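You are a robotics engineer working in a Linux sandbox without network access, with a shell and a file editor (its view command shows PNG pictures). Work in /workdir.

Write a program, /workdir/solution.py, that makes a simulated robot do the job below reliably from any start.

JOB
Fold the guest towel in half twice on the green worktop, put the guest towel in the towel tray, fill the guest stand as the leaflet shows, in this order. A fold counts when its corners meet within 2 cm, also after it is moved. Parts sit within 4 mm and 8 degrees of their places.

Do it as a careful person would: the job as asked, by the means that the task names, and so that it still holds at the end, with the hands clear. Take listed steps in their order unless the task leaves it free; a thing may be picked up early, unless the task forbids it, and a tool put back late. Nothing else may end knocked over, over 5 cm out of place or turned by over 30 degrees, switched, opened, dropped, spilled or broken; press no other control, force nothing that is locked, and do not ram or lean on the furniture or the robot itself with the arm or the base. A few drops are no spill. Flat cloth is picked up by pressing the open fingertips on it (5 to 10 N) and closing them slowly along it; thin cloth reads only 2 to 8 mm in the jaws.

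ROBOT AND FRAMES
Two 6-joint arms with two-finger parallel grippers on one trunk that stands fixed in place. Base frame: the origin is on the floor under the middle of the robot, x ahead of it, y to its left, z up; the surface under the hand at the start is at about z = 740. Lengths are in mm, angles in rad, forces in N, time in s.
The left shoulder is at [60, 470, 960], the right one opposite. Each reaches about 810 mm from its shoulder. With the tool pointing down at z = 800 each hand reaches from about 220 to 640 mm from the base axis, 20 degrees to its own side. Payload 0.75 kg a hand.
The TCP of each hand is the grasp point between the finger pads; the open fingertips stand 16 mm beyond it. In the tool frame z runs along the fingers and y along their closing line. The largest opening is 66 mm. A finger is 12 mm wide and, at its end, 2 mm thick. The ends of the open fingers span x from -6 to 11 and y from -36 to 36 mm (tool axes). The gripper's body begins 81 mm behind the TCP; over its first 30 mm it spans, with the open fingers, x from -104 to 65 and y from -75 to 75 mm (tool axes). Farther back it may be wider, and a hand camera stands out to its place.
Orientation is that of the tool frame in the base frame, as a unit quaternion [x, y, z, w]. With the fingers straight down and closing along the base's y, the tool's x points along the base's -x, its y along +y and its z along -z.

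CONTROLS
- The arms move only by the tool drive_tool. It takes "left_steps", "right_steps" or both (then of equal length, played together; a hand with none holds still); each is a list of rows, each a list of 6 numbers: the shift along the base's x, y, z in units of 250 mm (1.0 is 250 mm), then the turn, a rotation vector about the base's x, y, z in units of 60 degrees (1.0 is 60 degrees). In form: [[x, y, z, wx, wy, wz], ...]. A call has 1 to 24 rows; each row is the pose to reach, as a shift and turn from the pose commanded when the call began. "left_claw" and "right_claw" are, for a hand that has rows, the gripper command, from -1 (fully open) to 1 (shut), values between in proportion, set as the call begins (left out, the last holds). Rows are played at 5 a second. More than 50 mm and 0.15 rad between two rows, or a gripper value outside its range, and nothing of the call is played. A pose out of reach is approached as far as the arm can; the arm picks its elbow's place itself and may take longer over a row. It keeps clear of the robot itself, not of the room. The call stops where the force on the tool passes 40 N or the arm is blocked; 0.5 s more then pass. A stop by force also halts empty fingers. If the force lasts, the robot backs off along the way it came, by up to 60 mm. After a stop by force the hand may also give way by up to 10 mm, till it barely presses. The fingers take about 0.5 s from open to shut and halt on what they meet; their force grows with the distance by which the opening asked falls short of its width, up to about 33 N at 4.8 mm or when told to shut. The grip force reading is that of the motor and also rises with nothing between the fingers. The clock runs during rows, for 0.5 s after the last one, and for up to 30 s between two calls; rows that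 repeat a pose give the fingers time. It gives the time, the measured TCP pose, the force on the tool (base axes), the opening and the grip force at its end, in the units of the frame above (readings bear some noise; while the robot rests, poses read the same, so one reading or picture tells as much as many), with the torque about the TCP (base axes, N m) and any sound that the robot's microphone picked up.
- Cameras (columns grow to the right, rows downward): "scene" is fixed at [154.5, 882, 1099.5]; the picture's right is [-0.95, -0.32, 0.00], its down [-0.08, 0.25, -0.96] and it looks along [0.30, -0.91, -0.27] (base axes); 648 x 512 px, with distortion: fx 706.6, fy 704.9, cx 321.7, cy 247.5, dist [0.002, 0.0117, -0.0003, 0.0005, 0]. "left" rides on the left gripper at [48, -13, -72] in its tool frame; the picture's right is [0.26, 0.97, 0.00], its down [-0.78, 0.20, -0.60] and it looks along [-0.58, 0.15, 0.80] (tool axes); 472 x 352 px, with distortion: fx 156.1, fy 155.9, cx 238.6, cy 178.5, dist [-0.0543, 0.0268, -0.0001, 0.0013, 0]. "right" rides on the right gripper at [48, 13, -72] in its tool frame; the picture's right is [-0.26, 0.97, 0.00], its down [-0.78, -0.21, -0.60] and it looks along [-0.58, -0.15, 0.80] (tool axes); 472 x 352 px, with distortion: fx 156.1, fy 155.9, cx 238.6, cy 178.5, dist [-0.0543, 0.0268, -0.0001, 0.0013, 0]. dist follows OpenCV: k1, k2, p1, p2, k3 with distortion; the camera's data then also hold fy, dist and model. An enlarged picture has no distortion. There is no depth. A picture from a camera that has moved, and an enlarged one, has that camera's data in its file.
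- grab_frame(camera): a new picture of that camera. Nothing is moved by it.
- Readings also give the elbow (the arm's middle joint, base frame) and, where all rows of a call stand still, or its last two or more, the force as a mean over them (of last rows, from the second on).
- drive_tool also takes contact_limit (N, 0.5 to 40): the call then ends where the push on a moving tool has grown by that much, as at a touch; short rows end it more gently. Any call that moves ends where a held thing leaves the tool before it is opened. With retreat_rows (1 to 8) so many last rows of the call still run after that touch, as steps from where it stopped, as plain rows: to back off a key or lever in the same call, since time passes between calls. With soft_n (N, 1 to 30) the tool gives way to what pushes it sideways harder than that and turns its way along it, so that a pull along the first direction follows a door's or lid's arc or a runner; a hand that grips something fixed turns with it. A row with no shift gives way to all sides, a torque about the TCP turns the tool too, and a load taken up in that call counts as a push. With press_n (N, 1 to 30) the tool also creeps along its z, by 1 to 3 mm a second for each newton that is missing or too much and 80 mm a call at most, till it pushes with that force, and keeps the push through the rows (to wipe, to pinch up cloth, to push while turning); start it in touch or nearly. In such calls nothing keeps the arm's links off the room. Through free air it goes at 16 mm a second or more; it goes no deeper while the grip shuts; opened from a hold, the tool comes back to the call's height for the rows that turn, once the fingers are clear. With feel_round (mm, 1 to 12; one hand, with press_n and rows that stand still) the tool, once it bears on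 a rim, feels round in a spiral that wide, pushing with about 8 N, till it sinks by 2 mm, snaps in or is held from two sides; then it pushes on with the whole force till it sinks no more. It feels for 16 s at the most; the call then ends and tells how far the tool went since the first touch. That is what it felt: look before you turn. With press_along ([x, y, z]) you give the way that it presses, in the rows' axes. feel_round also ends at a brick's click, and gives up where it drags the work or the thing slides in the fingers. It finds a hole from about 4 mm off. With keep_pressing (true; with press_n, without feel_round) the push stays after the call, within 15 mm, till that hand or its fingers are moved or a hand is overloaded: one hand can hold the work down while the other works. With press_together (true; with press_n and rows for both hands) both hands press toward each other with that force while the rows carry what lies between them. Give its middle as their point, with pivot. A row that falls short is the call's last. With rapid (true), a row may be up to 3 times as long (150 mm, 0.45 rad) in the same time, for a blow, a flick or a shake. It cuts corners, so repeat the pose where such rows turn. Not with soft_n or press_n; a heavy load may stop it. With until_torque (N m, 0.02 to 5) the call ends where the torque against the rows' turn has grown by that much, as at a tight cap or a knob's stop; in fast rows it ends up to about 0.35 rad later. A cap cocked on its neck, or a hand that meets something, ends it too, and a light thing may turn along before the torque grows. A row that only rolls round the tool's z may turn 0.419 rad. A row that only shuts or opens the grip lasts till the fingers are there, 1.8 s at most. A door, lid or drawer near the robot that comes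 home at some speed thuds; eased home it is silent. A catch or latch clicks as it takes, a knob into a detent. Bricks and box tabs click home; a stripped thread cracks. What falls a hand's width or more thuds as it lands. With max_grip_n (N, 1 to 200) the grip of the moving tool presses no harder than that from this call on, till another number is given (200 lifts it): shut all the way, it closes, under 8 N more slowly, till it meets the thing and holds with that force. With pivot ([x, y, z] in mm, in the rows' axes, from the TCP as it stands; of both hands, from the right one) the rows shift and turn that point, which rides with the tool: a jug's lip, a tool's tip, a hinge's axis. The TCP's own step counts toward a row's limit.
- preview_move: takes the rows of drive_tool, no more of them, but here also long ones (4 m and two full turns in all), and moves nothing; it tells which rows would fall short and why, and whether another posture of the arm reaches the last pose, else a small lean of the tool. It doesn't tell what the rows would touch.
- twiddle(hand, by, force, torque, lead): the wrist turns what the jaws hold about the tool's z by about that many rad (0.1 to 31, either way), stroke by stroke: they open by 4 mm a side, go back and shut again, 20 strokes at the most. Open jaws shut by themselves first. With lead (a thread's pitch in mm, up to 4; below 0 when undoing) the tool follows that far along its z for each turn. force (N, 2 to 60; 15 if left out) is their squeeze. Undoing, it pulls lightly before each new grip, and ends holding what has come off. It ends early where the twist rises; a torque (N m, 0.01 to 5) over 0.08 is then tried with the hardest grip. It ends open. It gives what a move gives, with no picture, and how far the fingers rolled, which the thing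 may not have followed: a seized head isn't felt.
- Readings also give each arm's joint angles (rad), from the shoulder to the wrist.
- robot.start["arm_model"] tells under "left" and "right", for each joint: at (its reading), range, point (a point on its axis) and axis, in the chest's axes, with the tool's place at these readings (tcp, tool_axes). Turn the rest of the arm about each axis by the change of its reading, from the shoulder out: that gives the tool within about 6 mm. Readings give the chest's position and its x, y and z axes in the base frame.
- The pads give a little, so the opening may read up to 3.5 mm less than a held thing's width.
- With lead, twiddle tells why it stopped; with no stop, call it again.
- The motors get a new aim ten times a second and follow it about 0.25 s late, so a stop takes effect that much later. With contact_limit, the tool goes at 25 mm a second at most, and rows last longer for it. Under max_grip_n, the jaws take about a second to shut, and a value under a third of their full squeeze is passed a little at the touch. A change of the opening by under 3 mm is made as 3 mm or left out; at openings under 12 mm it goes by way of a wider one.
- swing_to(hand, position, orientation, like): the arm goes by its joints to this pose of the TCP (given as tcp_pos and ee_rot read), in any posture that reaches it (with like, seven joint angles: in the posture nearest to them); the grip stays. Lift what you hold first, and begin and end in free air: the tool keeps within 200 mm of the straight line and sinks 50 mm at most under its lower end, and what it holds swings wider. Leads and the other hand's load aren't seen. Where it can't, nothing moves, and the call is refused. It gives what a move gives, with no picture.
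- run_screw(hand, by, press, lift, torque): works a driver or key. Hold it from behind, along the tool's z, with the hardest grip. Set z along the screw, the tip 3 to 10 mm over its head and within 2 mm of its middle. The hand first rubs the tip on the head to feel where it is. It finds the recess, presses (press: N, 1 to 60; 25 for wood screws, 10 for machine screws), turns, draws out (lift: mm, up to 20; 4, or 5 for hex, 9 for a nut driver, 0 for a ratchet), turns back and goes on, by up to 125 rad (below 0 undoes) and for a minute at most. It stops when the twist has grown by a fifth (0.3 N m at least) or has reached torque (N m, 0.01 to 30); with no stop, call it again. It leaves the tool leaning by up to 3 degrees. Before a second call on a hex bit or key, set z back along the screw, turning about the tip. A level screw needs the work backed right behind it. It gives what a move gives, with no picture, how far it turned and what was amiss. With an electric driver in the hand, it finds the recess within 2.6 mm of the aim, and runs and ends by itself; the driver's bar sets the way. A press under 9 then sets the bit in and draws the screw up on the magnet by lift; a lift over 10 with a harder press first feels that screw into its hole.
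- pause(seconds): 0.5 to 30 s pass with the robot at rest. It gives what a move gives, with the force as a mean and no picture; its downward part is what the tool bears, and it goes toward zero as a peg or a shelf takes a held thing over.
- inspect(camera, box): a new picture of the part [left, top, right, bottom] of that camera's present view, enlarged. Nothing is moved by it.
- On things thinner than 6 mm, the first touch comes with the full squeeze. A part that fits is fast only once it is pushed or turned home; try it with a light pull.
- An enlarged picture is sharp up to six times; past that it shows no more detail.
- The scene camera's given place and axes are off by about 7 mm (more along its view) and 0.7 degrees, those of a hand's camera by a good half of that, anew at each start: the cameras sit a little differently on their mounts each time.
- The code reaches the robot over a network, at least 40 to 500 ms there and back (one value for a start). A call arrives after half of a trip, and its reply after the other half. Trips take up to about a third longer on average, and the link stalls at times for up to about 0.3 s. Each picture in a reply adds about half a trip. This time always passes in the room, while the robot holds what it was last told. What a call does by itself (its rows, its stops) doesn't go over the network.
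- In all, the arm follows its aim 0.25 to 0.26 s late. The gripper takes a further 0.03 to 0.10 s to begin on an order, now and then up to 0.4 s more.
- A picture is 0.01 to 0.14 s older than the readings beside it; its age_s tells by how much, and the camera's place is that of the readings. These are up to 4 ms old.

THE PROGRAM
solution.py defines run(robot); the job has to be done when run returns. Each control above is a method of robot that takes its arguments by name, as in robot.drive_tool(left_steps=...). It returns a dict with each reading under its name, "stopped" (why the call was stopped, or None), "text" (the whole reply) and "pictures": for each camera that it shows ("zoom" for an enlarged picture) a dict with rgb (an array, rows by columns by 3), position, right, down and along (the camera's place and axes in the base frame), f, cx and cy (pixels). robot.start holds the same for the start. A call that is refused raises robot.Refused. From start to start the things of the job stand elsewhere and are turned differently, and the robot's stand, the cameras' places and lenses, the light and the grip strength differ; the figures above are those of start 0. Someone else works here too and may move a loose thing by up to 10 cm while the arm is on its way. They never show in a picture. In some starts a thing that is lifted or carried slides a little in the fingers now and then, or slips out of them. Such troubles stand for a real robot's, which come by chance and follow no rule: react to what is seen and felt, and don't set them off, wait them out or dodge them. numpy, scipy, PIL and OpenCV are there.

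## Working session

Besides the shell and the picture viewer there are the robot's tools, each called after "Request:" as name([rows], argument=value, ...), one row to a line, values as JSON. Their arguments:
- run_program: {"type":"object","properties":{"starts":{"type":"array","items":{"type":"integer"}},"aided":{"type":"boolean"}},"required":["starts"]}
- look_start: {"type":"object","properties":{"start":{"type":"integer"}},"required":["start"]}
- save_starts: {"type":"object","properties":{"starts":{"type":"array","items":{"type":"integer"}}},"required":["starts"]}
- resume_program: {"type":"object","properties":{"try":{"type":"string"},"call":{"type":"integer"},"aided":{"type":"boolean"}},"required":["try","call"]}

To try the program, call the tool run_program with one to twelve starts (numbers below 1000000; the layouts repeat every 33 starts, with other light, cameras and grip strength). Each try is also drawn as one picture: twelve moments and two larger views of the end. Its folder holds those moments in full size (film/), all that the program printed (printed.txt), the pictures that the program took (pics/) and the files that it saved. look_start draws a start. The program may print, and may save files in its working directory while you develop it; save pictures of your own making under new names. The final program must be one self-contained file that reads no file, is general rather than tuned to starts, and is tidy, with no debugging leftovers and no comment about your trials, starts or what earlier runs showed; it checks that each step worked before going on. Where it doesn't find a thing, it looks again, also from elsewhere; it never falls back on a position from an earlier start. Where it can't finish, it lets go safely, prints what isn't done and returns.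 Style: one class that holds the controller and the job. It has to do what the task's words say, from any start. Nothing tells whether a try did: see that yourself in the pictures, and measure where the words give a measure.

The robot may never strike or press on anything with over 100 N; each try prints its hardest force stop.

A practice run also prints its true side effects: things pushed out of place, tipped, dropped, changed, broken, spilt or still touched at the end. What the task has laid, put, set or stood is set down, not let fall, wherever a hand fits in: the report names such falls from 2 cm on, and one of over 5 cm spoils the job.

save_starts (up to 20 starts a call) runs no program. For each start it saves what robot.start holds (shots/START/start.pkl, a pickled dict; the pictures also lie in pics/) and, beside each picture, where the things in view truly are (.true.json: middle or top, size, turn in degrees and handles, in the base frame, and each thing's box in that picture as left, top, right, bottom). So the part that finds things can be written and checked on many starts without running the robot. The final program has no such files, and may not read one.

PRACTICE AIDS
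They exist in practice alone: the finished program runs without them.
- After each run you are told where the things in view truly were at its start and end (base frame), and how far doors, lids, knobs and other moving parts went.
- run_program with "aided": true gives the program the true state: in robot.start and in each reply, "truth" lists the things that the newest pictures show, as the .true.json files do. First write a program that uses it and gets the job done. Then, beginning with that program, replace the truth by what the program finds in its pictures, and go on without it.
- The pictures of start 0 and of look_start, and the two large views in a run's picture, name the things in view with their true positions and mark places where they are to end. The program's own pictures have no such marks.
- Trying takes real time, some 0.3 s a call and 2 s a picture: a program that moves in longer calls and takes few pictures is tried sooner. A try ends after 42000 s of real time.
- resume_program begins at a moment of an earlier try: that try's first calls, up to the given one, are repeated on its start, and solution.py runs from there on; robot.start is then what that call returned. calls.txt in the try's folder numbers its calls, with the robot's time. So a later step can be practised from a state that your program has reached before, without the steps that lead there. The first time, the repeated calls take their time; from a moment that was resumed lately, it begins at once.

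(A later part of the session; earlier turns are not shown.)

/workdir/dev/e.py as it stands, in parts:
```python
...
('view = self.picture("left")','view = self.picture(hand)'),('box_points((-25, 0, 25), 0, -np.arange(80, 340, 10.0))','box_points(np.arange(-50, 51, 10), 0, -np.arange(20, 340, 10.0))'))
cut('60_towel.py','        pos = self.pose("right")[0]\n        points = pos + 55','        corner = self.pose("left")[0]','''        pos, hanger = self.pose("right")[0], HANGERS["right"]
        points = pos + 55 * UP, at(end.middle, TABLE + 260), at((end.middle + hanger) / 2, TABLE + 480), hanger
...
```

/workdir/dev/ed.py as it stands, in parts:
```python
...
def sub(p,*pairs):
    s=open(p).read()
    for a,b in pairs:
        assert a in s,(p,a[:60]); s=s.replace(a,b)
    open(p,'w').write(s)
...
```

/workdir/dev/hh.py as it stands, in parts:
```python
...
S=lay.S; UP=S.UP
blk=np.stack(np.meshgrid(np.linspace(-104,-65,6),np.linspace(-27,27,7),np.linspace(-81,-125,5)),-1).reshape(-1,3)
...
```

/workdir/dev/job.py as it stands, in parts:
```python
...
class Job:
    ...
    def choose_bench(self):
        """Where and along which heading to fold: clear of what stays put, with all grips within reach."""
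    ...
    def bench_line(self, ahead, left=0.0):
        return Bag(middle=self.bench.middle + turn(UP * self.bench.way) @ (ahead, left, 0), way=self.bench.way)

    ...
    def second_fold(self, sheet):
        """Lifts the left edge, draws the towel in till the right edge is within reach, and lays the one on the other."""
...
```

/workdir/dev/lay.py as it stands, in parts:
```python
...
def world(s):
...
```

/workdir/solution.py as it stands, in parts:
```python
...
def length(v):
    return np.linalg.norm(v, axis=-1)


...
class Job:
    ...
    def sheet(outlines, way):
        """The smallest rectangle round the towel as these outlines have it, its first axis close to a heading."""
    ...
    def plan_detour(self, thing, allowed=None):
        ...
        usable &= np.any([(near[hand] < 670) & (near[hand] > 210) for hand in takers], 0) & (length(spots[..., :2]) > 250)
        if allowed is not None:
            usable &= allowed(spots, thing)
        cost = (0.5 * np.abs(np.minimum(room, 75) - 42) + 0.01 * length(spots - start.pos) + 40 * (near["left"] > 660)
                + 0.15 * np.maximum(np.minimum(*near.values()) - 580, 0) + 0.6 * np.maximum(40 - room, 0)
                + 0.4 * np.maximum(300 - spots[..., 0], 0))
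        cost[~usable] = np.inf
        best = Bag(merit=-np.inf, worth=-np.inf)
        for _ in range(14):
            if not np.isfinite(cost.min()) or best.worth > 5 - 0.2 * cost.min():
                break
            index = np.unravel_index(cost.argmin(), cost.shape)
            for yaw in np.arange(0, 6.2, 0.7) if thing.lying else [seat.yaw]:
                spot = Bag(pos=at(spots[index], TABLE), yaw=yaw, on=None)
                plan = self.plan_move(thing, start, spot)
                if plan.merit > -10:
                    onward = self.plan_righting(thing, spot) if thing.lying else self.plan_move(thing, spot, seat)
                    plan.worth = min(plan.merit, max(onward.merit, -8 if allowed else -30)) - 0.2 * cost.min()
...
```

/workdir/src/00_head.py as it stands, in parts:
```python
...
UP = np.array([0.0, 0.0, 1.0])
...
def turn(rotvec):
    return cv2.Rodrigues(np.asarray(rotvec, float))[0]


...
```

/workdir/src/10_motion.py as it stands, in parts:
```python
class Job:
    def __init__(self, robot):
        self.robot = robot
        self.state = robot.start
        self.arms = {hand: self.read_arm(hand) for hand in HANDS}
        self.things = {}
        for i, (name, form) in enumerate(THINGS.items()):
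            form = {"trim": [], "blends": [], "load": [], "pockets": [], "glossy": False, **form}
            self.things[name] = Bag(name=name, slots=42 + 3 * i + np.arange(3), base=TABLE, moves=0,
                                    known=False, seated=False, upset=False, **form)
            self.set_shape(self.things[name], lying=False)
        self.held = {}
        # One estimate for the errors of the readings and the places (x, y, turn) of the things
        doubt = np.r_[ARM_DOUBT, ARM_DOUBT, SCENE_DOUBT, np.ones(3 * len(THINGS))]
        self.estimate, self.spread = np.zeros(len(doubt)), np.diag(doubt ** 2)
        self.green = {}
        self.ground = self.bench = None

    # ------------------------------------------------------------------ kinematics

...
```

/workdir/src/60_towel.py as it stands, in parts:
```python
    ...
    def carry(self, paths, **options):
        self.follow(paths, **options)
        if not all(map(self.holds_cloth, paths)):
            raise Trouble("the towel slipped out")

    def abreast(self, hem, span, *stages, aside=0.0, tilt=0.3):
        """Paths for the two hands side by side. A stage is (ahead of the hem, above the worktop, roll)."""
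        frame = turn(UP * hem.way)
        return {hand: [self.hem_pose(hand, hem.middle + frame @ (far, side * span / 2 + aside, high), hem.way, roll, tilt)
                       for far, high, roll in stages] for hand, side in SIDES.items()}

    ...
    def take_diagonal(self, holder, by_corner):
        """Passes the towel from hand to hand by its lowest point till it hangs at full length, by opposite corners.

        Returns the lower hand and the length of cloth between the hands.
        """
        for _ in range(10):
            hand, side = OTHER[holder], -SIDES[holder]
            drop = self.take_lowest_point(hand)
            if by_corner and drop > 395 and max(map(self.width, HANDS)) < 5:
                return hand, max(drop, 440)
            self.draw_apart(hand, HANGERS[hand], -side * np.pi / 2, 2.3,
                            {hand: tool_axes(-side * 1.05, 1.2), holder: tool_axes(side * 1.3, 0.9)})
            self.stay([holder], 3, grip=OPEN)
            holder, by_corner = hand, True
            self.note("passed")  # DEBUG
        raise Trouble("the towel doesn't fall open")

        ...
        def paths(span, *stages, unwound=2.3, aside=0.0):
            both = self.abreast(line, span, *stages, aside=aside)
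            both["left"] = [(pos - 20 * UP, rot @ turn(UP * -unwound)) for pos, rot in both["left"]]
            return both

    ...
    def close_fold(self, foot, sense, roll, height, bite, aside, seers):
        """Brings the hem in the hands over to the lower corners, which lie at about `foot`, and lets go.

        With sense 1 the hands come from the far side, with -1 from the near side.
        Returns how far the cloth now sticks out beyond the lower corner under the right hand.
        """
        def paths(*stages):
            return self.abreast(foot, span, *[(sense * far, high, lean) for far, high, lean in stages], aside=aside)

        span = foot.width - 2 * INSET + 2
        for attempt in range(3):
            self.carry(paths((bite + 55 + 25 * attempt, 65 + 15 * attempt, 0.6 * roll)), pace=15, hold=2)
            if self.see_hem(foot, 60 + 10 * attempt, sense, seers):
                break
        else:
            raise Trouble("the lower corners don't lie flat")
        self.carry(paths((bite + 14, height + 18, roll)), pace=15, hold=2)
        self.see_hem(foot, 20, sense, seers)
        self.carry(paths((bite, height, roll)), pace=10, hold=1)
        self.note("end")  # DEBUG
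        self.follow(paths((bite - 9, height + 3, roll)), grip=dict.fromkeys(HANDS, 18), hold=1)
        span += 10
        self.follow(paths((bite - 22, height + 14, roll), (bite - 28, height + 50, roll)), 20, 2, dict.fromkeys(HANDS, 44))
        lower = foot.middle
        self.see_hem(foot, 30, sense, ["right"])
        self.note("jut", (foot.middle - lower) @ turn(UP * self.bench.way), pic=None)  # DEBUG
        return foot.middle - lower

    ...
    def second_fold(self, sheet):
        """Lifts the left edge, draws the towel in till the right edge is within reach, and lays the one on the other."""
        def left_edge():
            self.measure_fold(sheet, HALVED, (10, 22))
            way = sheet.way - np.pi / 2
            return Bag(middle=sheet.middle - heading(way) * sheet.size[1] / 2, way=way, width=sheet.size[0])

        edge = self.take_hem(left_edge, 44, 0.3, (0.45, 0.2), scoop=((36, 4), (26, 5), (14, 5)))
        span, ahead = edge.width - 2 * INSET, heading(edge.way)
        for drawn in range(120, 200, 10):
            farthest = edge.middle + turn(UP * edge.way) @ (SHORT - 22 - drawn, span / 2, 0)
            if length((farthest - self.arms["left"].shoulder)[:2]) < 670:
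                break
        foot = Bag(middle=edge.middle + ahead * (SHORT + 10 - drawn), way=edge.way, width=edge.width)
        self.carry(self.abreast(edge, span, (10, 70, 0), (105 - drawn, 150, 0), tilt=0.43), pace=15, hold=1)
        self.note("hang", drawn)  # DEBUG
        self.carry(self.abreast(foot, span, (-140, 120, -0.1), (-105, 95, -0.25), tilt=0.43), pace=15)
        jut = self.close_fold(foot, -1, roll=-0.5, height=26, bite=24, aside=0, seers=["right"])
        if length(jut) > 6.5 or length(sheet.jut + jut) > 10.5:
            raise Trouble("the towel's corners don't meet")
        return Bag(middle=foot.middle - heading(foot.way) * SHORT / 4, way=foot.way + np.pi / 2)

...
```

```bash
cd /workdir; cat src/40_cloth_vision.py; cat dev/f1.py dev/hh.py dev/build.sh dev/final.sh dev/tt.sh dev/jt.py
```

```text
    # ------------------------------------------------------------------ seeing the towel

    def towel_outline(self, view, z=CLOTH):
        """The towel's outline at height z, anticlockwise in 2 mm steps, and where it is seen against something else."""
        mask = np.isin(view.labels, [LABEL[name] for name in ("orange", "red", "wood")])
        surely = ndimage.binary_opening(view.labels == LABEL["orange"], np.ones((9, 9)))
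        for thing in self.things.values():
            if thing.known and set(thing.colours) & {"red", "wood", "yellow"}:
                pos, rot = self.place_of(thing)
                if (pos - view.pos) @ view.rot[2] > 60:
                    shape = grow(paint(mask.shape, [project(view, pos + piece @ rot.T) for piece in thing.pieces]), 2)
                    mask &= ~shape | surely & (thing.name == "stand")
        cells = np.indices(MAP_SHAPE).transpose(1, 2, 0)
        seen = (np.dstack([from_cells(cells), np.full(MAP_SHAPE, z)]) - view.pos) @ view.rot.T
        pixels = np.clip(seen[..., :2] / np.maximum(seen[..., 2:], 1e-3) * view.focal + view.centre, -9, 9000)
        labels = sample(view.labels, pixels, outside=LABEL["hidden"])
        cover = sample(cv2.GaussianBlur(mask.astype(np.float32), (0, 0), 0.7), pixels, True)
        patches, count = ndimage.label(cv2.morphologyEx((cover > 0.5).astype(np.uint8), cv2.MORPH_OPEN, np.ones((2, 2))))
        near = length(from_cells(cells) - view.pos[:2]) < 2.2 * (view.pos[2] - z)
        worth = ndimage.sum(near & (labels == LABEL["orange"]), patches, np.arange(count + 1)) * (np.arange(count + 1) > 0)
        if worth.max() * CELL ** 2 < 2500:
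            return None
        patch = grow(patches == worth.argmax(), 2)
        fine = cv2.resize(cover * patch, None, fx=2, fy=2) > 0.5
        contours = cv2.findContours(fine.astype(np.uint8), cv2.RETR_EXTERNAL, cv2.CHAIN_APPROX_NONE)[0]
        points = from_cells(max(contours, key=len)[:, 0, ::-1] / 2 - 0.25)
        points = ndimage.gaussian_filter1d(points, 1.0, axis=0, mode="wrap")
        points = np.vstack([points, points[0]])
        way = np.r_[0, np.cumsum(length(np.diff(points, axis=0)))]
        points = np.stack([np.interp(np.arange(0, way[-1], 2.0), way, column) for column in points.T], 1)
        hidden = grow(labels == LABEL["hidden"], 3.5)
        clear = sample(hidden.astype(np.uint8), to_cells(points)[None, :, ::-1], outside=1)[0] == 0
        return Bag(points=points, clear=clear, mask=(cover > 0.5) & patch, hidden=hidden,
                   shade=sample(view.tone[..., 2].astype(np.float32), pixels, True))

    @staticmethod
    def flat_corners(outline):
        """The outline's right-angled corners, best first. A low `flaw` means straight edges and even shade."""
        if outline is None:
            return []
        points, count = outline.points, len(outline.points)
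        ahead, behind = (unit(np.roll(points, -k, 0) - points) for k in (14, -14))
        sharpness = (ahead * behind).sum(1) - 9 * (ahead[:, 0] * behind[:, 1] < ahead[:, 1] * behind[:, 0])
        corners = []
        for i in np.nonzero((sharpness == ndimage.maximum_filter1d(sharpness, 21, mode="wrap")) & (sharpness > -0.5))[0]:
            lines, bends = [], []
            for side in (1, -1):
                index = (i + side * np.arange(3, 23)) % count
                index = index[:np.argmin(np.r_[outline.clear[index], False])]
                if len(index) < 12:
                    break
                near = points[index]
                way = np.linalg.svd(near - near.mean(0))[2][0]
                way = way * np.sign(way @ (near[-1] - near[0]))
                lines.append((near.mean(0), way)), bends.append(np.std(near @ [-way[1], way[0]]))
            if len(lines) < 2:
                continue
            (a, u), (b, v) = lines
            skew = abs(np.arcsin(np.clip(u @ v, -1, 1)))
            if skew > 0.6:
                continue
            tip = a + u * np.linalg.solve(np.c_[u, -v], b - a)[0]
            grid = np.stack(np.meshgrid(np.arange(5, 56, 2.0), np.arange(5, 56, 2.0)), -1).reshape(-1, 2)
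            grid = grid[length(grid) < 62]
            cells = to_cells(tip + grid @ np.array([u, v]))[None, :, ::-1]
            free = sample(outline.hidden.astype(np.uint8), cells)[0] == 0
            shade = sample(cv2.GaussianBlur(outline.shade, (0, 0), 1.0), cells, True)[0][free]
            uneven = np.std(shade) if free.mean() > 0.5 else 0.1
            flaw = skew / 0.12 + max(bends) / 0.8 + uneven / 0.025 + length(tip - points[i]) / 4
            corners.append(Bag(tip=at(tip, TABLE), inward=unit(at(u + v, 0)), flaw=flaw))
        return sorted(corners, key=lambda corner: corner.flaw)

    @staticmethod
    def corner_near(outline, guess, edges, within):
        """The corner close to a guess whose edges run off in these two directions, or None."""
        if outline is None:
            return None
        local = (outline.points[outline.clear] - guess[:2]) @ edges[:, :2].T
        near = local[length(local) < within + 15]
        if not len(near):
            return None
        tip = near[near.sum(1).argmin()].copy()
        for k in (0, 1, 0, 1):
            across, along = (local - tip).T[[k, 1 - k]]
            band = (along > 12) & (along < 36) & (np.abs(across) < 0.8 * along)
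            if band.sum() < 4:
                return None
            tip[k] += np.median(across[band])
        return at(guess + tip @ edges, TABLE) if length(tip) < within else None

    def see_towel(self, hand, z=CLOTH):
        """Takes a picture, brings the map up to date with it and returns the towel's outline."""
        outline = self.towel_outline(self.look(hand, THINGS), z)
        if outline is not None:
            self.ground.towel = largest(outline.mask | self.ground.towel & outline.hidden)
        return outline

    def see_hem(self, hem, within, sense=1, hands=HANDS):
        """Brings a hem's place up to date. Returns whether each of these hands saw its own corner of it.

        With sense 1 the cloth lies beyond the hem, with -1 before it.
        """
        ahead, left = heading(hem.way), heading(hem.way + np.pi / 2)
        guesses = [hem.middle + left * SIDES[hand] * hem.width / 2 for hand in hands]
        corners = [self.corner_near(self.see_towel(hand), guess, np.array([ahead * sense, -left * SIDES[hand]]), within)
                   for hand, guess in zip(hands, guesses)]
        self.note("back" if self.holds_cloth("left") else "hover", corners, pic=self.holds_cloth("left"))  # DEBUG
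        shifts = [corner - guess for corner, guess in zip(corners, guesses) if corner is not None]
        if len(shifts) == 2:
            if abs(length(corners[0] - corners[1]) - hem.width) > 16:
                return False
            vars(hem).update(vars(self.hem_between(*corners)))
        elif shifts:
            hem.middle = hem.middle + shifts[0]
        return len(shifts) == len(hands)

    @staticmethod
    def hem_between(left, right):
        return Bag(middle=(left + right) / 2, way=bearing(left - right) - np.pi / 2, width=length(left - right))

    @staticmethod
    def sheet(outlines, way):
        """The smallest rectangle round the towel as these outlines have it, its first axis close to a heading."""
        outlines = [outline for outline in outlines if outline is not None]
        if not outlines:
            raise Trouble("the towel isn't to be seen")
        mask = np.any([one.mask for one in outlines], 0) & np.all([one.mask | one.hidden for one in outlines], 0)
        points = MAP_POINTS[largest(ndimage.binary_opening(mask, np.ones((3, 3))))]
        if len(points) < 100:
            raise Trouble("the pictures of the towel disagree")
        middle, _, angle = cv2.minAreaRect(points.astype(np.float32))
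        way += wrap(np.radians(angle) - way, np.pi / 2)
        size = np.ptp(points @ turn(UP * way)[:2, :2], axis=0)
        return Bag(middle=at(middle, TABLE), way=way, size=size, fill=len(points) * CELL ** 2 / size.prod())

    def lowest_ray(self, hand, near, within):
        """The camera's place, and its ray to the lowest point of the cloth that hangs near a plumb line, or None.

        Woodwork of a like colour is told from the cloth by its going on down, far below the camera.
        """
        view = self.picture(hand)
        ahead = at(near - view.pos, 0)
        slopes, sides = np.arange(-0.32, 1.7, 0.005), np.arange(-1, 1, 0.005)
        sides = sides[np.abs(sides) * length(ahead) < within + 50]
        rays = unit(ahead) + sides[:, None] * np.cross(UP, unit(ahead)) + slopes[:, None, None] * UP
        pixels = project(view, view.pos + 100 * rays)
        red, blue, light = sample(view.tone.astype(np.float32), pixels, True).transpose(2, 0, 1)
        warm = (red > 0.36) & (blue < 0.1) & (light > -2.6)
        hidden = ~warm & (sample(view.labels, pixels, outside=LABEL["hidden"]) == LABEL["hidden"])
        rooted = np.logical_and.accumulate(grow(warm | hidden, 2))
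        warm &= ~grow(rooted & ((rooted & warm)[slopes < -0.05].sum(0) > 5), 5)
        cloth = ndimage.binary_opening(warm & (red > 0.5), np.ones((4, 4)))
        patches, _ = ndimage.label(warm | hidden & grow(cloth, 30))
        main = patches == np.bincount(patches[cloth & (slopes > 0.15)[:, None]], minlength=1).argmax()
        cloth = ndimage.binary_propagation(cloth & main, mask=warm) & (np.abs(sides) * length(ahead) < within)
        return (view.pos, unit(rays[cloth][:16].mean(0))) if cloth.sum() > 60 else None
def exp(x):
    import h as H
    j=Job(x); x.job=j; notes(j,dict(pics=0)); ready=j.get_ready; fill=j.fill_stand
    def get_ready(): ready(); j.F=H.frame(j) if 'truth' in x.start else None
    j.get_ready=get_ready; j.run()
import lay,numpy as np,sys
from scipy.spatial.distance import cdist
S=lay.S; UP=S.UP
blk=np.stack(np.meshgrid(np.linspace(-104,-65,6),np.linspace(-27,27,7),np.linspace(-81,-125,5)),-1).reshape(-1,3)
def check(j):
    P={h:[] for h in S.HANDS}
    def rec(p,*a,**k):
        for h in p: P[h]+=p[h]
        return True
    j.carry=j.follow=rec; j.pinch=lambda p,*a,**k:rec({h:[v,(v[0]+35*UP,v[1])] for h,v in p.items()}); j.note=j.measure_fold=j.see_hem=lambda *a,**k:True
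    j.second_fold(S.Bag(**vars(j.bench_line(16,5)),size=(201,298),jut=np.zeros(3))); o=[]
    for i in range(1,len(P['left'])):
        g=99
        for k in np.linspace(0,1,6):
            Q=[P[h][i-1][0]*(1-k)+P[h][i][0]*k+blk@(S.turn(S.rotvec(P[h][i][1]@P[h][i-1][1].T)*k)@P[h][i-1][1]).T for h in S.HANDS]; g=min(g,cdist(*Q).min())
        o.append(int(g))
    return o
if __name__=='__main__':
  j=lay.world(22); j.bench=S.Bag(middle=np.array([428,-44,740.]),way=.3); print('ref',check(j))
  for s in (1,6,9,13,16,18,22,30,31):
    j=lay.world(s); j.bench=b=j.choose_bench(); print(s,S.fmt(b.middle[:2]),'%.2f m%d r%d'%(b.way,b.merit,b.room),*check(j))
#!/bin/bash
# build.sh experiment.py [replay upto]
cd /workdir; cat src/[0-8]*.py > dev/job.py
( cat src/[0-8]*.py; echo; echo; cat dev/tl.py dev/$1; echo "
def run(robot):
    import sys; sys.path.insert(0,'/workdir/dev'); import h
    h.harness(robot,exp,${2:+'$2'}${2:+,}$3)" ) > solution.py
python3 -c "import ast;ast.parse(open('/workdir/solution.py').read())"
#!/bin/bash
cd /workdir; cat src/[0-9]*.py | grep -v '# DEBUG$' > solution.py; python3 -c "import ast;ast.parse(open('/workdir/solution.py').read())"; grep -n 'note(\|debug\|fitted\|robot.log' solution.py
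#!/bin/bash
# one line per cycle
W=400 ./t.sh $1 $2 | python3 -c "
import sys,re
for l in sys.stdin:
    l=l.rstrip()
    if 'out.txt' in l: print('\n'+l.split('/')[0],end='')
    elif l.startswith('CYCLE'): print('\n  ',end='')
    elif m:=re.search(r'took (\d+) l([\d.]+).* r([\d.]+)',l): print('%s%s'%(m[1],'x' if min(float(m[2]),float(m[3]))<0.1 else ''),end=' ')
    elif m:=re.search(r'(\d+) t\d+ crown (.*)',l): print('cr@'+m[1],[a for a,b in eval(m[2]) if a>135 and b<6.8],end=' ')
    elif m:=re.search(r'(\d+) t\d+ (dump|missed|unseen)',l): print(m[2]+'@'+m[1],end=' ')
    elif m:=re.search(r'(\d+) t\d+ (sheet|stowed).*siz=(\S+) fil=([\d.]+).* C(\[.*)',l):
        import numpy as np; C=np.array(eval(m[5]))[:,:2]; d=np.linalg.norm(C[:,None]-C,axis=2)
        print(m[2][:2]+'@'+m[1],m[3],'e%d'%(d.max() if d.max()<150 else max(d[0,3],d[1,2])),end=' ')
    elif 'STOP' in l: print('STOP@'+l.split()[1]+('slip'+l[l.index('(')+1] if 'left the tool' in l else l[10:70]),end=' ')
    elif l.startswith('TROUBLE'): print('' if 'stopped in' in l else '!'+l[8:70].replace('Mishap: ',''),end=' ')
    elif 'SHORT' in l: print('S@'+l.split()[1],end=' ')
    elif not re.search(r' (lift|over|end|close|put|diagonal|jut)\b',l): print('\n',l[:150],end='')
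print()"
import sys,re,glob,numpy as np
for f in sorted(glob.glob('/workdir/runs/%03d_*/out.txt'%int(sys.argv[1]))):
    L=open(f).read().split('\n'); way=''
    for i,l in enumerate(L):
        if l.startswith('CYCLE') and not way: way=l[9:]; print(f.split('/')[3],way)
        m=re.search(r'(\d+) t\d+ jut (\S+) C(.*)',l)
        if m:
            C=np.array(eval(m[3])); d=np.linalg.norm(C[:,None,:2]-C[:,:2],axis=2)
            if d.max()>150: j1=m[2]; continue
            C=C[np.argsort(C[:,2])]
            print('  ',m[1],j1[:-3]+']',m[2][:-3]+']','l0',C[0,:2],(C[1:]-C[0]).tolist(),'e%d'%d.max(),'REDO' if 'TROUBLE' in L[i+1] else '')
```

```bash
cd /workdir/dev; python3 jt.py 67; python3 jt.py 69; ./build.sh f1.py; python3 hh.py
```

```text
067_start52 {mid=[436,-140,740] way=0.6 mer=-1.1 roo=8.6}
   386 [-2.2,-5.7] [-0.13,-0.35] l0 [-54  41] [[0, -11, 5], [-8, -7, 11], [8, -4, 20]] e16 
   694 [-1.6,0.48] [2.1,-7.4] l0 [-60  49] [[-1, -4, 6], [-7, -10, 11], [7, -7, 21]] e14 
067_start54 {mid=[476,-92,740] way=0.9 mer=20 roo=32}
067_start57 {mid=[460,-68,740] way=0.6 mer=29 roo=41}
   279 [-1.9,-5.7] [1.8,2.6] l0 [-72   4] [[2, -10, 7], [-3, -8, 12], [-3, 5, 22]] e15 
   574 [-2.1,0.41] [4.1,1.3] l0 [-52  -7] [[1, -2, 6], [-4, 1, 11], [-2, 15, 21]] e17 
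067_start59 {mid=[484,-52,740] way=0.6 mer=31 roo=65}
   249 [-0.01,-0.68] [3.3,0.52] l0 [-72  14] [[0, -3, 6], [1, -6, 11], [7, 9, 20]] e16 
   477 [-0.58,-5.4] [0.94,1.4] l0 [-68  12] [[-1, -10, 5], [-5, -7, 11], [8, -3, 27]] e13 
067_start62 {mid=[444,-100,740] way=0.6 mer=29 roo=40}
   281 [-0.78,-2.8] [2.4,0.93] l0 [-69  12] [[-1, -7, 5], [-1, -4, 11], [3, 6, 20]] e13 
   565 [-1.4,-8.0] [-0.52,2.3] l0 [-71  25] [[3, -11, 5], [-3, -9, 11], [5, -6, 19]] e11 
067_start65 {mid=[460,-92,740] way=0.6 mer=24 roo=30}
   310 [-1,-7.1] [2.3,-1.4] l0 [-65  -2] [[3, -8, 5], [-2, -11, 11], [2, 0, 23]] e11 
069_start100 {mid=[452,-140,740] way=0.8 mer=11 roo=25}
   263 [-0.57,-3.1] [1.4,0.55] l0 [-82  32] [[-1, -4, 8], [4, -5, 13], [5, 8, 19]] e13 
069_start105 {mid=[420,-92,740] way=0.4 mer=23 roo=28}
   483 [-6.3,-4.2] [1.1,0.97] l0 [-78   9] [[3, -9, 6], [-2, -7, 12], [5, -1, 21]] e9 
069_start109 {mid=[476,-84,740] way=0.7 mer=13 roo=16}
   269 [-2.6,-6.8] [4.5,-2.0] l0 [-74   5] [[-1, -8, 5], [0, -7, 12], [6, 4, 22]] e13 
069_start117 {mid=[436,-84,740] way=0.6 mer=-41 roo=-17}
   269 [-2.5,-1.4] [-3.8,-15] l0 [-102   17] [[-3, -3, 5], [5, -20, 12], [11, -8, 26]] e20 REDO
   419 [-0.19,-3.6] [-1.2,-13] l0 [-93  -2] [[-3, -6, 5], [10, -14, 11], [18, -9, 22]] e21 REDO
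   862 [-0.83,-4.6] [-1.3,-1.5] l0 [-100    6] [[-2, -9, 6], [9, -16, 14], [19, -6, 27]] e21 
   1068 [0.03,0.69] [-0.91,-8.2] l0 [-104   12] [[3, 3, 6], [16, -14, 19], [16, 2, 24]] e21 REDO
   1215 [0.41,-6.8] [0.11,1.9] l0 [-84  49] [[-1, -9, 6], [3, -6, 12], [4, 6, 21]] e15 
069_start118 {mid=[436,-140,740] way=0.6 mer=-2.3 roo=7.5}
   243 [-0.27,-2.7] [1.7,-2.0] l0 [-79  40] [[-1, -6, 5], [3, -10, 12], [2, 5, 20]] e15 
069_start121 {mid=[428,-44,740] way=0.3 mer=18 roo=27}
   222 [-2.5,-0.28] [-0.52,-14] l0 [-97   0] [[2, -7, 6], [0, -17, 12], [1, -3, 27]] e17 REDO
   635 [-4.6,-2.4] [1,-13] l0 [-91  -4] [[0, -7, 5], [3, -20, 9], [3, -13, 25]] e20 REDO
   796 [-0.02,-0.56] [-0.71,-15] l0 [-85   5] [[2, -5, 5], [6, -21, 9], [5, -8, 25]] e21 REDO
   1298 [-2.1,-1.7] [0.06,-7.9] l0 [-89   8] [[1, -9, 4], [-1, -17, 9], [4, -11, 27]] e17 REDO
   1615 [-6.1,-1.8] [-3.8,-3.3] l0 [-84   9] [[-1, -10, 5], [-12, -12, 15], [0, -1, 21]] e16 REDO
069_start127 {mid=[460,-116,740] way=0.9 mer=19 roo=31}
   228 [-0.02,-2.9] [5.0,-5.5] l0 [-75  19] [[-2, -4, 6], [3, -13, 11], [7, 1, 18]] e14 REDO
   455 [-1.7,-5.4] [8.6,-4.4] l0 [-60  -1] [[4, -9, 6], [6, -5, 13], [6, 4, 23]] e13 REDO
   975 [-1.6,-1.7] [4.9,0.88] l0 [-72  13] [[4, -11, 3], [-2, -9, 10], [3, -3, 20]] e11 
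069_start131 {mid=[460,-92,740] way=0.6 mer=24 roo=28}
   270 [-0.61,-0.03] [0.63,-16] l0 [-114   -7] [[-1, -4, 6], [3, -8, 12], [1, 5, 25]] e13 REDO
   772 [-0.58,-3.6] [2.2,1.8] l0 [-58   5] [[-1, -7, 5], [-2, -3, 13], [5, 4, 19]] e12 
ref [33, 33, 37, 37, 44, 31, 20, 7, 7, 36, 39, 45, 56]
1 [452,-124] 0.85 m12 r18 35 26 26 26 48 48 48 27 27 73 83 90 99
6 [420,-92] 0.40 m22 r28 34 26 26 26 45 38 29 15 15 50 52 59 71
9 [460,12] 0.55 m24 r50 35 35 45 45 48 48 37 6 3 25 31 37 45
13 [508,-44] 0.60 m27 r60 33 26 26 26 46 41 32 16 17 54 61 67 78
16 [436,-36] 0.50 m23 r34 35 28 28 28 48 47 35 3 3 38 44 48 58
18 [436,-180] 0.65 m-55 r-4 35 26 26 26 48 48 48 21 21 67 78 85 97
22 [484,-20] 0.85 m15 r29 35 26 26 26 48 48 48 16 16 39 49 56 66
30 [428,-76] 0.40 m25 r32 35 26 26 26 47 36 28 17 17 50 56 63 72
31 [468,-36] 0.60 m31 r70 35 26 26 26 48 46 36 7 7 48 54 61 69
```

```bash
cd /workdir/dev; cat > hh2.py <<'E'
from hh import *
for s in (9,16):
    j=lay.world(s); j.bench=b=j.choose_bench()
    P={h:[] for h in S.HANDS}
    def rec(p,*a,**k):
        for h in p: P[h]+=p[h]
        return True
    j.carry=j.follow=rec; j.pinch=lambda p,*a,**k:rec({h:[v,(v[0]+35*UP,v[1])] for h,v in p.items()}); j.note=j.measure_fold=j.see_hem=lambda *a,**k:True
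    j.second_fold(S.Bag(**vars(j.bench_line(16,5)),size=(201,298),jut=np.zeros(3)))
    F=S.turn(UP*b.way)
    for l,r in zip(P['left'],P['right']):
        print(l[0].round(),(-l[1][:,2]@F).round(2),r[0].round(),(-r[1][:,2]@F).round(2),int(cdist(l[0]+blk@l[1].T,r[0]+blk@r[1].T).min()))
E
python3 hh2.py; sed -n 1,218p ../src/00_head.py
```

```text
[490. 194. 905.] [ 0.3  -0.    0.96] [312.  84. 905.] [-0.3   0.    0.96] 58
[480. 188. 830.] [ 0.3  -0.    0.96] [322.  90. 830.] [-0.3   0.    0.96] 35
[472. 186. 763.] [0.43 0.27 0.86] [328.  96. 763.] [-0.38  0.17  0.91] 45
[472. 186. 798.] [0.43 0.27 0.86] [328.  96. 798.] [-0.38  0.17  0.91] 45
[471. 188. 825.] [ 0.42 -0.    0.91] [326.  99. 825.] [-0.42  0.    0.91] 48
[458. 209. 905.] [ 0.42 -0.    0.91] [313. 120. 905.] [-0.42  0.    0.91] 48
[482. 169. 874.] [ 0.42 -0.09  0.9 ] [337.  80. 874.] [-0.42 -0.09  0.9 ] 48
[499. 140. 850.] [ 0.34 -0.02  0.94] [356.  49. 849.] [-0.42 -0.22  0.88] 37
[511. 118. 821.] [0.17 0.04 0.98] [371.  26. 820.] [-0.3  -0.28  0.91] 6
[529.  84. 800.] [0.07 0.19 0.98] [394. -11. 797.] [-0.3  -0.46  0.84] 25
[536.  73. 781.] [0.06 0.25 0.97] [401. -23. 779.] [-0.3  -0.46  0.84] 31
[540.  66. 784.] [0.04 0.3  0.95] [406. -31. 782.] [-0.3  -0.46  0.84] 37
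[550.  58. 795.] [0.02 0.35 0.93] [409. -44. 793.] [-0.3  -0.46  0.84] 45
[553.  53. 831.] [0.01 0.41 0.91] [412. -50. 829.] [-0.3  -0.46  0.84] 51
[475. 144. 905.] [0.3  0.   0.96] [291.  43. 905.] [-0.3  -0.    0.96] 58
[465. 138. 830.] [0.3  0.   0.96] [302.  49. 830.] [-0.3  -0.    0.96] 35
[457. 137. 763.] [0.43 0.27 0.86] [310.  57. 763.] [-0.22  0.27  0.94] 28
[457. 137. 798.] [0.43 0.27 0.86] [310.  57. 798.] [-0.22  0.27  0.94] 28
[456. 139. 825.] [0.42 0.   0.91] [306.  57. 825.] [-0.42 -0.    0.91] 48
[444. 161. 905.] [0.42 0.   0.91] [294.  79. 905.] [-0.42 -0.    0.91] 48
[466. 120. 875.] [ 0.41 -0.07  0.91] [317.  38. 874.] [-0.42 -0.09  0.9 ] 47
[480.  91. 850.] [0.32 0.06 0.95] [334.   6. 849.] [-0.42 -0.22  0.88] 35
[491.  68. 821.] [0.16 0.13 0.98] [348. -17. 820.] [-0.3  -0.28  0.91] 3
[508.  34. 799.] [0.06 0.31 0.95] [369. -56. 797.] [-0.3  -0.46  0.84] 38
[514.  22. 781.] [0.05 0.36 0.93] [376. -68. 779.] [-0.3  -0.46  0.84] 44
[518.  15. 784.] [0.04 0.39 0.92] [380. -76. 782.] [-0.3  -0.46  0.84] 48
[528.   7. 794.] [0.02 0.47 0.88] [382. -90. 793.] [-0.3  -0.46  0.84] 58
[530.   2. 830.] [0.02 0.49 0.87] [385. -95. 829.] [-0.3  -0.46  0.84] 62
"""Folds the guest towel twice, lays it in the tray and fills the guest stand."""
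import re
from types import SimpleNamespace as Bag

import cv2
import numpy as np
from scipy import ndimage
from scipy.spatial.transform import Rotation

Trouble = RuntimeError         # a step that didn't work and may be tried again

HANDS = ("left", "right")
SIDES = {"left": 1, "right": -1}
OTHER = {"left": "right", "right": "left"}
UP = np.array([0.0, 0.0, 1.0])
TABLE = 740.0                  # height of the worktop
CLOTH = TABLE + 4.0            # height of the towel lying flat

# The towel, and how it is handled
LONG, SHORT = 400.0, 280.0
HALVED, QUARTERED = (201.0, 301.0), (204.0, 145.0)  # its outline from above, folded once and twice
TRAY_INSIDE = (101.0, 131.0)   # half the tray's inner size
TOWEL_TRIES = 10
INSET = 22.0                   # from a corner to where the fingers take a hem
HANGERS = {hand: np.array([385.0, 80.0 * side, 1385.0]) for hand, side in SIDES.items()}  # where it is let hang

# The arm
JOINTS = [0, 1, 3, 4, 5, 6]    # the readings that belong to real joints
HAND_LENGTH = 200.0            # wrist to TCP
ARM_LENGTH = 606.0             # shoulder to wrist, stretched
ARM_REACH = 582.0              # the part of that which is used
TIP = 16.0                     # fingertips beyond the TCP
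OPEN = 66.0
JOINT_PLAY = np.array([2.0, 19.0, 6.0, 2.2, 1.5, 1.5]) / 1000
TILTS = np.arange(0, 0.8, 0.11)  # leans with which a part may be held
STEEP = np.array([0.62, 0.7])  # leans with which a fallen part is taken, to be stood up
ASIDE = (0, 1.2, 1.6, 1.9, 2.3, 2.7, 3.0, 3.3, 3.6, 3.9)  # how far from the aim a part is tried, one time after the other
PART_GRIP, FULL_GRIP = 22, 200
BEAM_FRONT, BEAM_TOP = 178.0, 872.0  # the robot's low crossbeam, with a margin

# How far the readings may be from the truth. For an arm: joint offsets, sag of shoulder, elbow and wrist,
# shift and turn of the hand, shift of the base. For the scene camera: shift and turn.
ARM_DOUBT = np.r_[.012, .02, .03, .03, .05, .04, .015, .015, .03, 2.5, 1.5, 1.5, .007, .007, .007, 2, 2, 2]
SCENE_DOUBT = np.r_[6, 6, 6, .009, .009, .009]
CAMERA_SLOTS = {"left": np.arange(18), "right": np.arange(18, 36), "scene": np.arange(36, 42)}

# Colours, as stretches of (log red/green, log blue/green) measured from the worktop's green
COLOURS = {
    "green": ((-.04, -.04), (.01, .01)), "pale": ((.14, .17), (.18, -.01)), "lime": ((-.02, -.24), (-.1, -.5)),
    "teal": ((-.35, .14), (-1.1, .14)), "blue": ((-.05, .45), (-.55, .78)), "purple": ((.32, .45), (.6, .85)),
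    "red": ((.75, .04), (1.4, -.08)), "orange": ((.56, -.1), (.85, -.6)), "wood": ((.36, -.28), (.55, -.85)),
    "yellow": ((.28, -.6), (.42, -1.8)),
}
LABEL = {name: i for i, name in enumerate([*COLOURS, "dark", "hidden"])}

# The view from above: its corner, its cells and their size
MAP_CORNER, MAP_SHAPE, CELL = np.array([90.0, -900.0]), (400, 840), 2.0
MAP_POINTS = np.indices(MAP_SHAPE).transpose(1, 2, 0) * CELL + MAP_CORNER

# Where the left and the right hand look from: place, yaw and tilt
SURVEY = [
    (((410, 370, 980), 0.3, 0.45), ((370, -90, 990), 0.7, 0.35)),
    (((340, 90, 980), -0.7, 0.35), ((440, -400, 980), -0.2, 0.5)),
    (((320, 220, 970), -0.1, 0.0), ((320, -170, 970), 0.2, 0.0)),
]
FURTHER_LOOKS = [
    (((300, 520, 950), 0.3, 0.0), ((500, -130, 930), 0.9, 0.45)),
    (((500, 150, 930), -0.6, 0.4), ((300, -500, 960), -0.3, 0.0)),
    (((480, 430, 930), -0.5, 0.3), ((290, -30, 930), 0.4, 0.1)),
]


def unit(v):
    v = np.asarray(v, float)
    return v / (np.linalg.norm(v, axis=-1, keepdims=True) + 1e-12)


def length(v):
    return np.linalg.norm(v, axis=-1)


def turn(rotvec):
    return cv2.Rodrigues(np.asarray(rotvec, float))[0]


def rotvec(matrix):
    return Rotation.from_matrix(matrix).as_rotvec()


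def heading(angle):
    return np.array([np.cos(angle), np.sin(angle), 0.0])


def bearing(v):
    return np.arctan2(v[1], v[0])


def wrap(angle, period=2 * np.pi):
    return (angle + period / 2) % period - period / 2


def at(xy, z):
    return np.array([xy[0], xy[1], z], float)


def tool_axes(yaw, tilt=0.0, toward=None):
    """Fingers down, camera facing `yaw`, then leaned by `tilt` toward a heading."""
    toward = yaw if toward is None else toward
    return turn(heading(toward - np.pi / 2) * tilt) @ turn(UP * yaw) @ np.diag([-1.0, 1.0, -1.0])


def ring(z, radius, half=(0, 0), middle=(0, 0)):
    """A level circle, or with `half` a rectangle with rounded corners."""
    angles = (np.arange(32) + 0.5) * np.pi / 16
    spokes = np.c_[np.cos(angles), np.sin(angles)]
    return np.c_[middle + spokes * radius + np.sign(spokes) * half, np.full(32, float(z))]


def solid(low, high, radius, half=(0, 0), top_radius=None, rounding=0.0):
    """Points whose hull is an upright cylinder, cone or box, its lower and upper edges rounded."""
    steps = np.unique(np.array([(0.08, 0.62), (0.62, 0.08)]) * rounding, axis=0)
    return np.vstack([ring(low + rise, radius - inset, half) for rise, inset in steps]
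                     + [ring(high - drop, (top_radius or radius) - inset, half) for drop, inset in steps[::-1]])


def project(view, points):
    seen = (points - view.pos) @ view.rot.T
    return seen[..., :2] / np.maximum(seen[..., 2:], 5.0) * view.focal + view.centre


def on_level(view, pixels, z):
    """Where the rays through these pixels meet the height z."""
    flat = (np.asarray(pixels, float) - view.centre) / view.focal
    rays = np.concatenate([flat, np.ones_like(flat[..., :1])], -1) @ view.rot
    return view.pos + rays * (z - view.pos[2]) / np.minimum(rays[..., 2:], -1e-3)


def to_cells(points):
    return (np.asarray(points)[..., :2] - MAP_CORNER) / CELL


def from_cells(cells):
    return np.asarray(cells) * CELL + MAP_CORNER


def sample(image, pixels, smooth=False, outside=0):
    pixels = np.asarray(pixels, np.float32)
    return cv2.remap(image, pixels, None, cv2.INTER_LINEAR if smooth else cv2.INTER_NEAREST,
                     borderMode=cv2.BORDER_CONSTANT, borderValue=outside)


def paint(shape, outlines):
    """A mask of the convex hulls of these sets of (column, row) points."""
    mask = np.zeros(shape, np.uint8)
    for points in outlines:
        hull = cv2.convexHull(np.round(np.clip(points, -4000, 4000) * 8).astype(np.int32))
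        cv2.fillConvexPoly(mask, hull, 1, shift=3)
    return mask > 0


def grow(mask, cells):
    return cv2.distanceTransform((~mask).astype(np.uint8), cv2.DIST_L2, 5) <= cells


def largest(mask):
    patches, _ = ndimage.label(mask)
    return mask & (patches == np.argmax(np.r_[0, np.bincount(patches.ravel())[1:]]))


def box_points(xs, ys, zs):
    return np.stack(np.meshgrid(xs, ys, zs), -1).reshape(-1, 3)


FINGER_POINTS = 84


def hand_shape(opening):
    """Points on the fingers, the rail, the camera and the block opposite it, in the tool frame."""
    across, outside, depth = box_points((-1, 0, 1), (0, 1), np.arange(0, 80, 13.0)).T
    finger = np.c_[across * (6 + 0.36 * depth), opening / 2 + outside * (2.5 + 0.37 * depth), TIP - depth]
    return np.vstack([finger, finger * [1, -1, 1], box_points((-32, 0, 32), np.linspace(-76, 76, 9), -81),
                      box_points((42, 65), (-28, 0, 28), (-60, -85)), box_points((-65, -90, -115), (-27, 0, 27), -92)])


def miniature(colour, x, *blends):
    return dict(colours=[colour], trim=["pale", "dark"], blends=list(blends), glossy=True,
                pieces=[solid(0, 58, 13, rounding=2.6), solid(55, 75, 10.1, rounding=1.4)],
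                seat=("stand", x, 39.3, POCKET_FLOOR), pinch=(45, 14))


# The stand's pockets, in its own frame (x to the right, y to the back), and the things on the worktop. The parts
# are listed in the leaflet's order, each with its seat (on what, and where) and its pinch (how high on the part
# and how far up the fingers).
POCKET_FLOOR, STAND_TOP = 8.0, 22.0
POCKETS = [ring(20.4, 13.8, middle=(x, 39.3)) for x in (-78, -26, 26, 78)] + [
    ring(20.4, 25.1, middle=(-68, -27)), ring(20.4, 22.1, middle=(72, -27)), ring(20.4, 3, (14.4, 24.4), (4.3, -27))]
THINGS = {
    "stand": dict(colours=["wood"], pieces=[solid(0.4, STAND_TOP, 0.5, (103.1, 62.1))], pockets=POCKETS, turns=True,
                  load=["blue", "yellow", "red", "purple", "lime", "pale", "teal", "dark"]),
    "tray": dict(colours=["pale"], pieces=[solid(2.6, 25, 12, (90, 120), 15)], turns=True, load=["orange"]),
    "blue miniature": miniature("blue", -78, "teal"),
    "yellow miniature": miniature("yellow", -26, "wood"),
    "red miniature": miniature("red", 26, "orange"),
    "purple miniature": miniature("purple", 78),
    "soap": dict(colours=["lime"], pieces=[solid(0, 28, 4.6, (11.4, 21.4), rounding=4.6)], turns=True,
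                 seat=("stand", 4.3, -27, POCKET_FLOOR), pinch=(24, 5)),
    "tumbler": dict(colours=["pale", "dark"], pieces=[solid(0, 71.6, 23.1, top_radius=25.3)],
                    seat=("stand", -68, -27, POCKET_FLOOR), pinch=(56, 12)),
    "cotton pot": dict(colours=["pale"], trim=["dark"], pieces=[solid(0.2, 41.7, 20.9, top_radius=21.3)],
                       seat=("stand", 72, -27, POCKET_FLOOR), pinch=(31, 9)),
    "tumbler cover": dict(colours=["teal"], pieces=[solid(0.3, 13.7, 28.1, top_radius=28.3)],
                          seat=("tumbler", 0, 0, 62.0), pinch=(9, 4.5)),
    "pot lid": dict(colours=["dark"], trim=["pale"], pieces=[solid(0, 13.7, 23.8)],
                    seat=("cotton pot", 0, 0, 32.0), pinch=(9, 4.5)),
}
PARTS = [name for name, form in THINGS.items() if "seat" in form]
```

```bash
cd /workdir/dev; cat > _e.py <<'E'
from ed import *
sub('60_towel.py',
("""        def paths(*stages):
            return self.abreast(foot, span, *[(sense * far, high, lean) for far, high, lean in stages], aside=aside)
""","""        def paths(*stages, tilt=0.3):
            return self.abreast(foot, span, *[(sense * far, high, lean) for far, high, lean in stages], aside=aside, tilt=tilt)
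"""),
("""            self.carry(paths((bite + 55 + 25 * attempt, 65 + 15 * attempt, 0.6 * roll)), pace=15, hold=2)
""","""            lookout = (bite + 55 + 25 * attempt, 65 + 15 * attempt, 0.6 * roll)
            self.carry(paths(lookout, tilt=0.3 if span > 200 else 0.42), pace=15, hold=2)
"""),
("""height=26, bite=24, aside=0, seers=["right"])
        if length(jut) > 6.5 or length(sheet.jut + jut) > 10.5:
""","""height=26, bite=25 + self.extra_bite, aside=0, seers=["right"])
        if max(length(jut), length(sheet.jut + jut)) > 12.5:
            self.extra_bite = np.clip(self.extra_bite + 0.25 * jut @ ahead, 0, 7)
"""),
("        for _ in range(10):\n            hand, side","        for _ in range(14):\n            hand, side"))
sub('10_motion.py',("        self.ground = self.bench = None\n","        self.ground = self.bench = None\n        self.extra_bite = 0.0  # how much more cloth than usual the fingers take for the second fold\n"))
E
python3 _e.py; ./build.sh f1.py; python3 hh.py; cat rp.py; timeout 500 python3 rp.py ../solution.py 69_127 2>&1 | tail -8 | cut -c1-250
```

```text
ref [33, 33, 37, 37, 44, 31, 20, 20, 25, 36, 39, 45, 54]
1 [452,-124] 0.85 m12 r18 35 26 26 26 48 48 48 54 56 73 83 90 99
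6 [420,-92] 0.40 m22 r28 34 26 26 26 45 38 29 29 35 50 52 59 71
9 [460,12] 0.55 m24 r50 35 35 45 45 48 48 37 32 17 25 31 37 45
13 [508,-44] 0.60 m27 r60 33 26 26 26 46 41 32 32 36 51 61 67 75
16 [436,-36] 0.50 m23 r34 35 28 28 28 48 47 35 31 25 35 44 48 58
18 [436,-180] 0.65 m-55 r-4 35 26 26 26 48 48 48 47 47 67 78 85 97
22 [484,-20] 0.85 m15 r29 35 26 26 26 48 48 48 47 33 39 49 53 66
30 [428,-76] 0.40 m25 r32 35 26 26 26 47 36 28 28 36 50 56 60 72
31 [468,-36] 0.60 m31 r70 35 26 26 26 48 46 36 34 32 45 54 58 69
"""rp.py sol run: replays and tells estimates that jump away from the truth, and unseen stands"""
import sys,importlib.util,io,contextlib,h,numpy as np
sol,run=sys.argv[1:3]
sp=importlib.util.spec_from_file_location('sol',sol); S=importlib.util.module_from_spec(sp); sp.loader.exec_module(S)
x=h.Proxy(None,run); study=S.Job.study; fa=S.Job.find_again; out=[]; seen=[]
def f(j,view,search=()):
    B={n:j.estimate[t.slots].copy() for n,t in j.things.items() if t.known and not t.seated}; v=study(j,view,search); j.lv=v
    for n,b in B.items():
        t=j.things[n]; e=j.estimate[t.slots]; T=x.truths.get(h.NAME.get(n,n))
        if T and (S.length(e[:2]-b[:2])>10 or t.turns and abs(e[2]-b[2])>.15):
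            c=np.array(T.get('centre',T.get('top')))[:2]
            if S.length(e[:2]-c)>S.length(b[:2]-c)+5 or t.turns and abs(e[2]-b[2])>.15: out.append('%d %s %d>%d %.1f'%(len(x.log),n[:9],S.length(b[:2]-c),S.length(e[:2]-c),e[2]-b[2]))
    return v
def g(j,hand,t):
    r=fa(j,hand,t)
    if t.name=='stand': e=j.lv.fitted.get('stand'); seen.append('%d'%(e.fit*10) if e else '-')
    return r
S.Job.study=f; S.Job.find_again=g
with contextlib.redirect_stdout(io.StringIO()):
    try: S.exp(x)
    except h.EndOfLog: pass
print(run,len(x.log),'of',len(x.old),''.join(seen),out[:14])
69_127 116 of 1482  []
```

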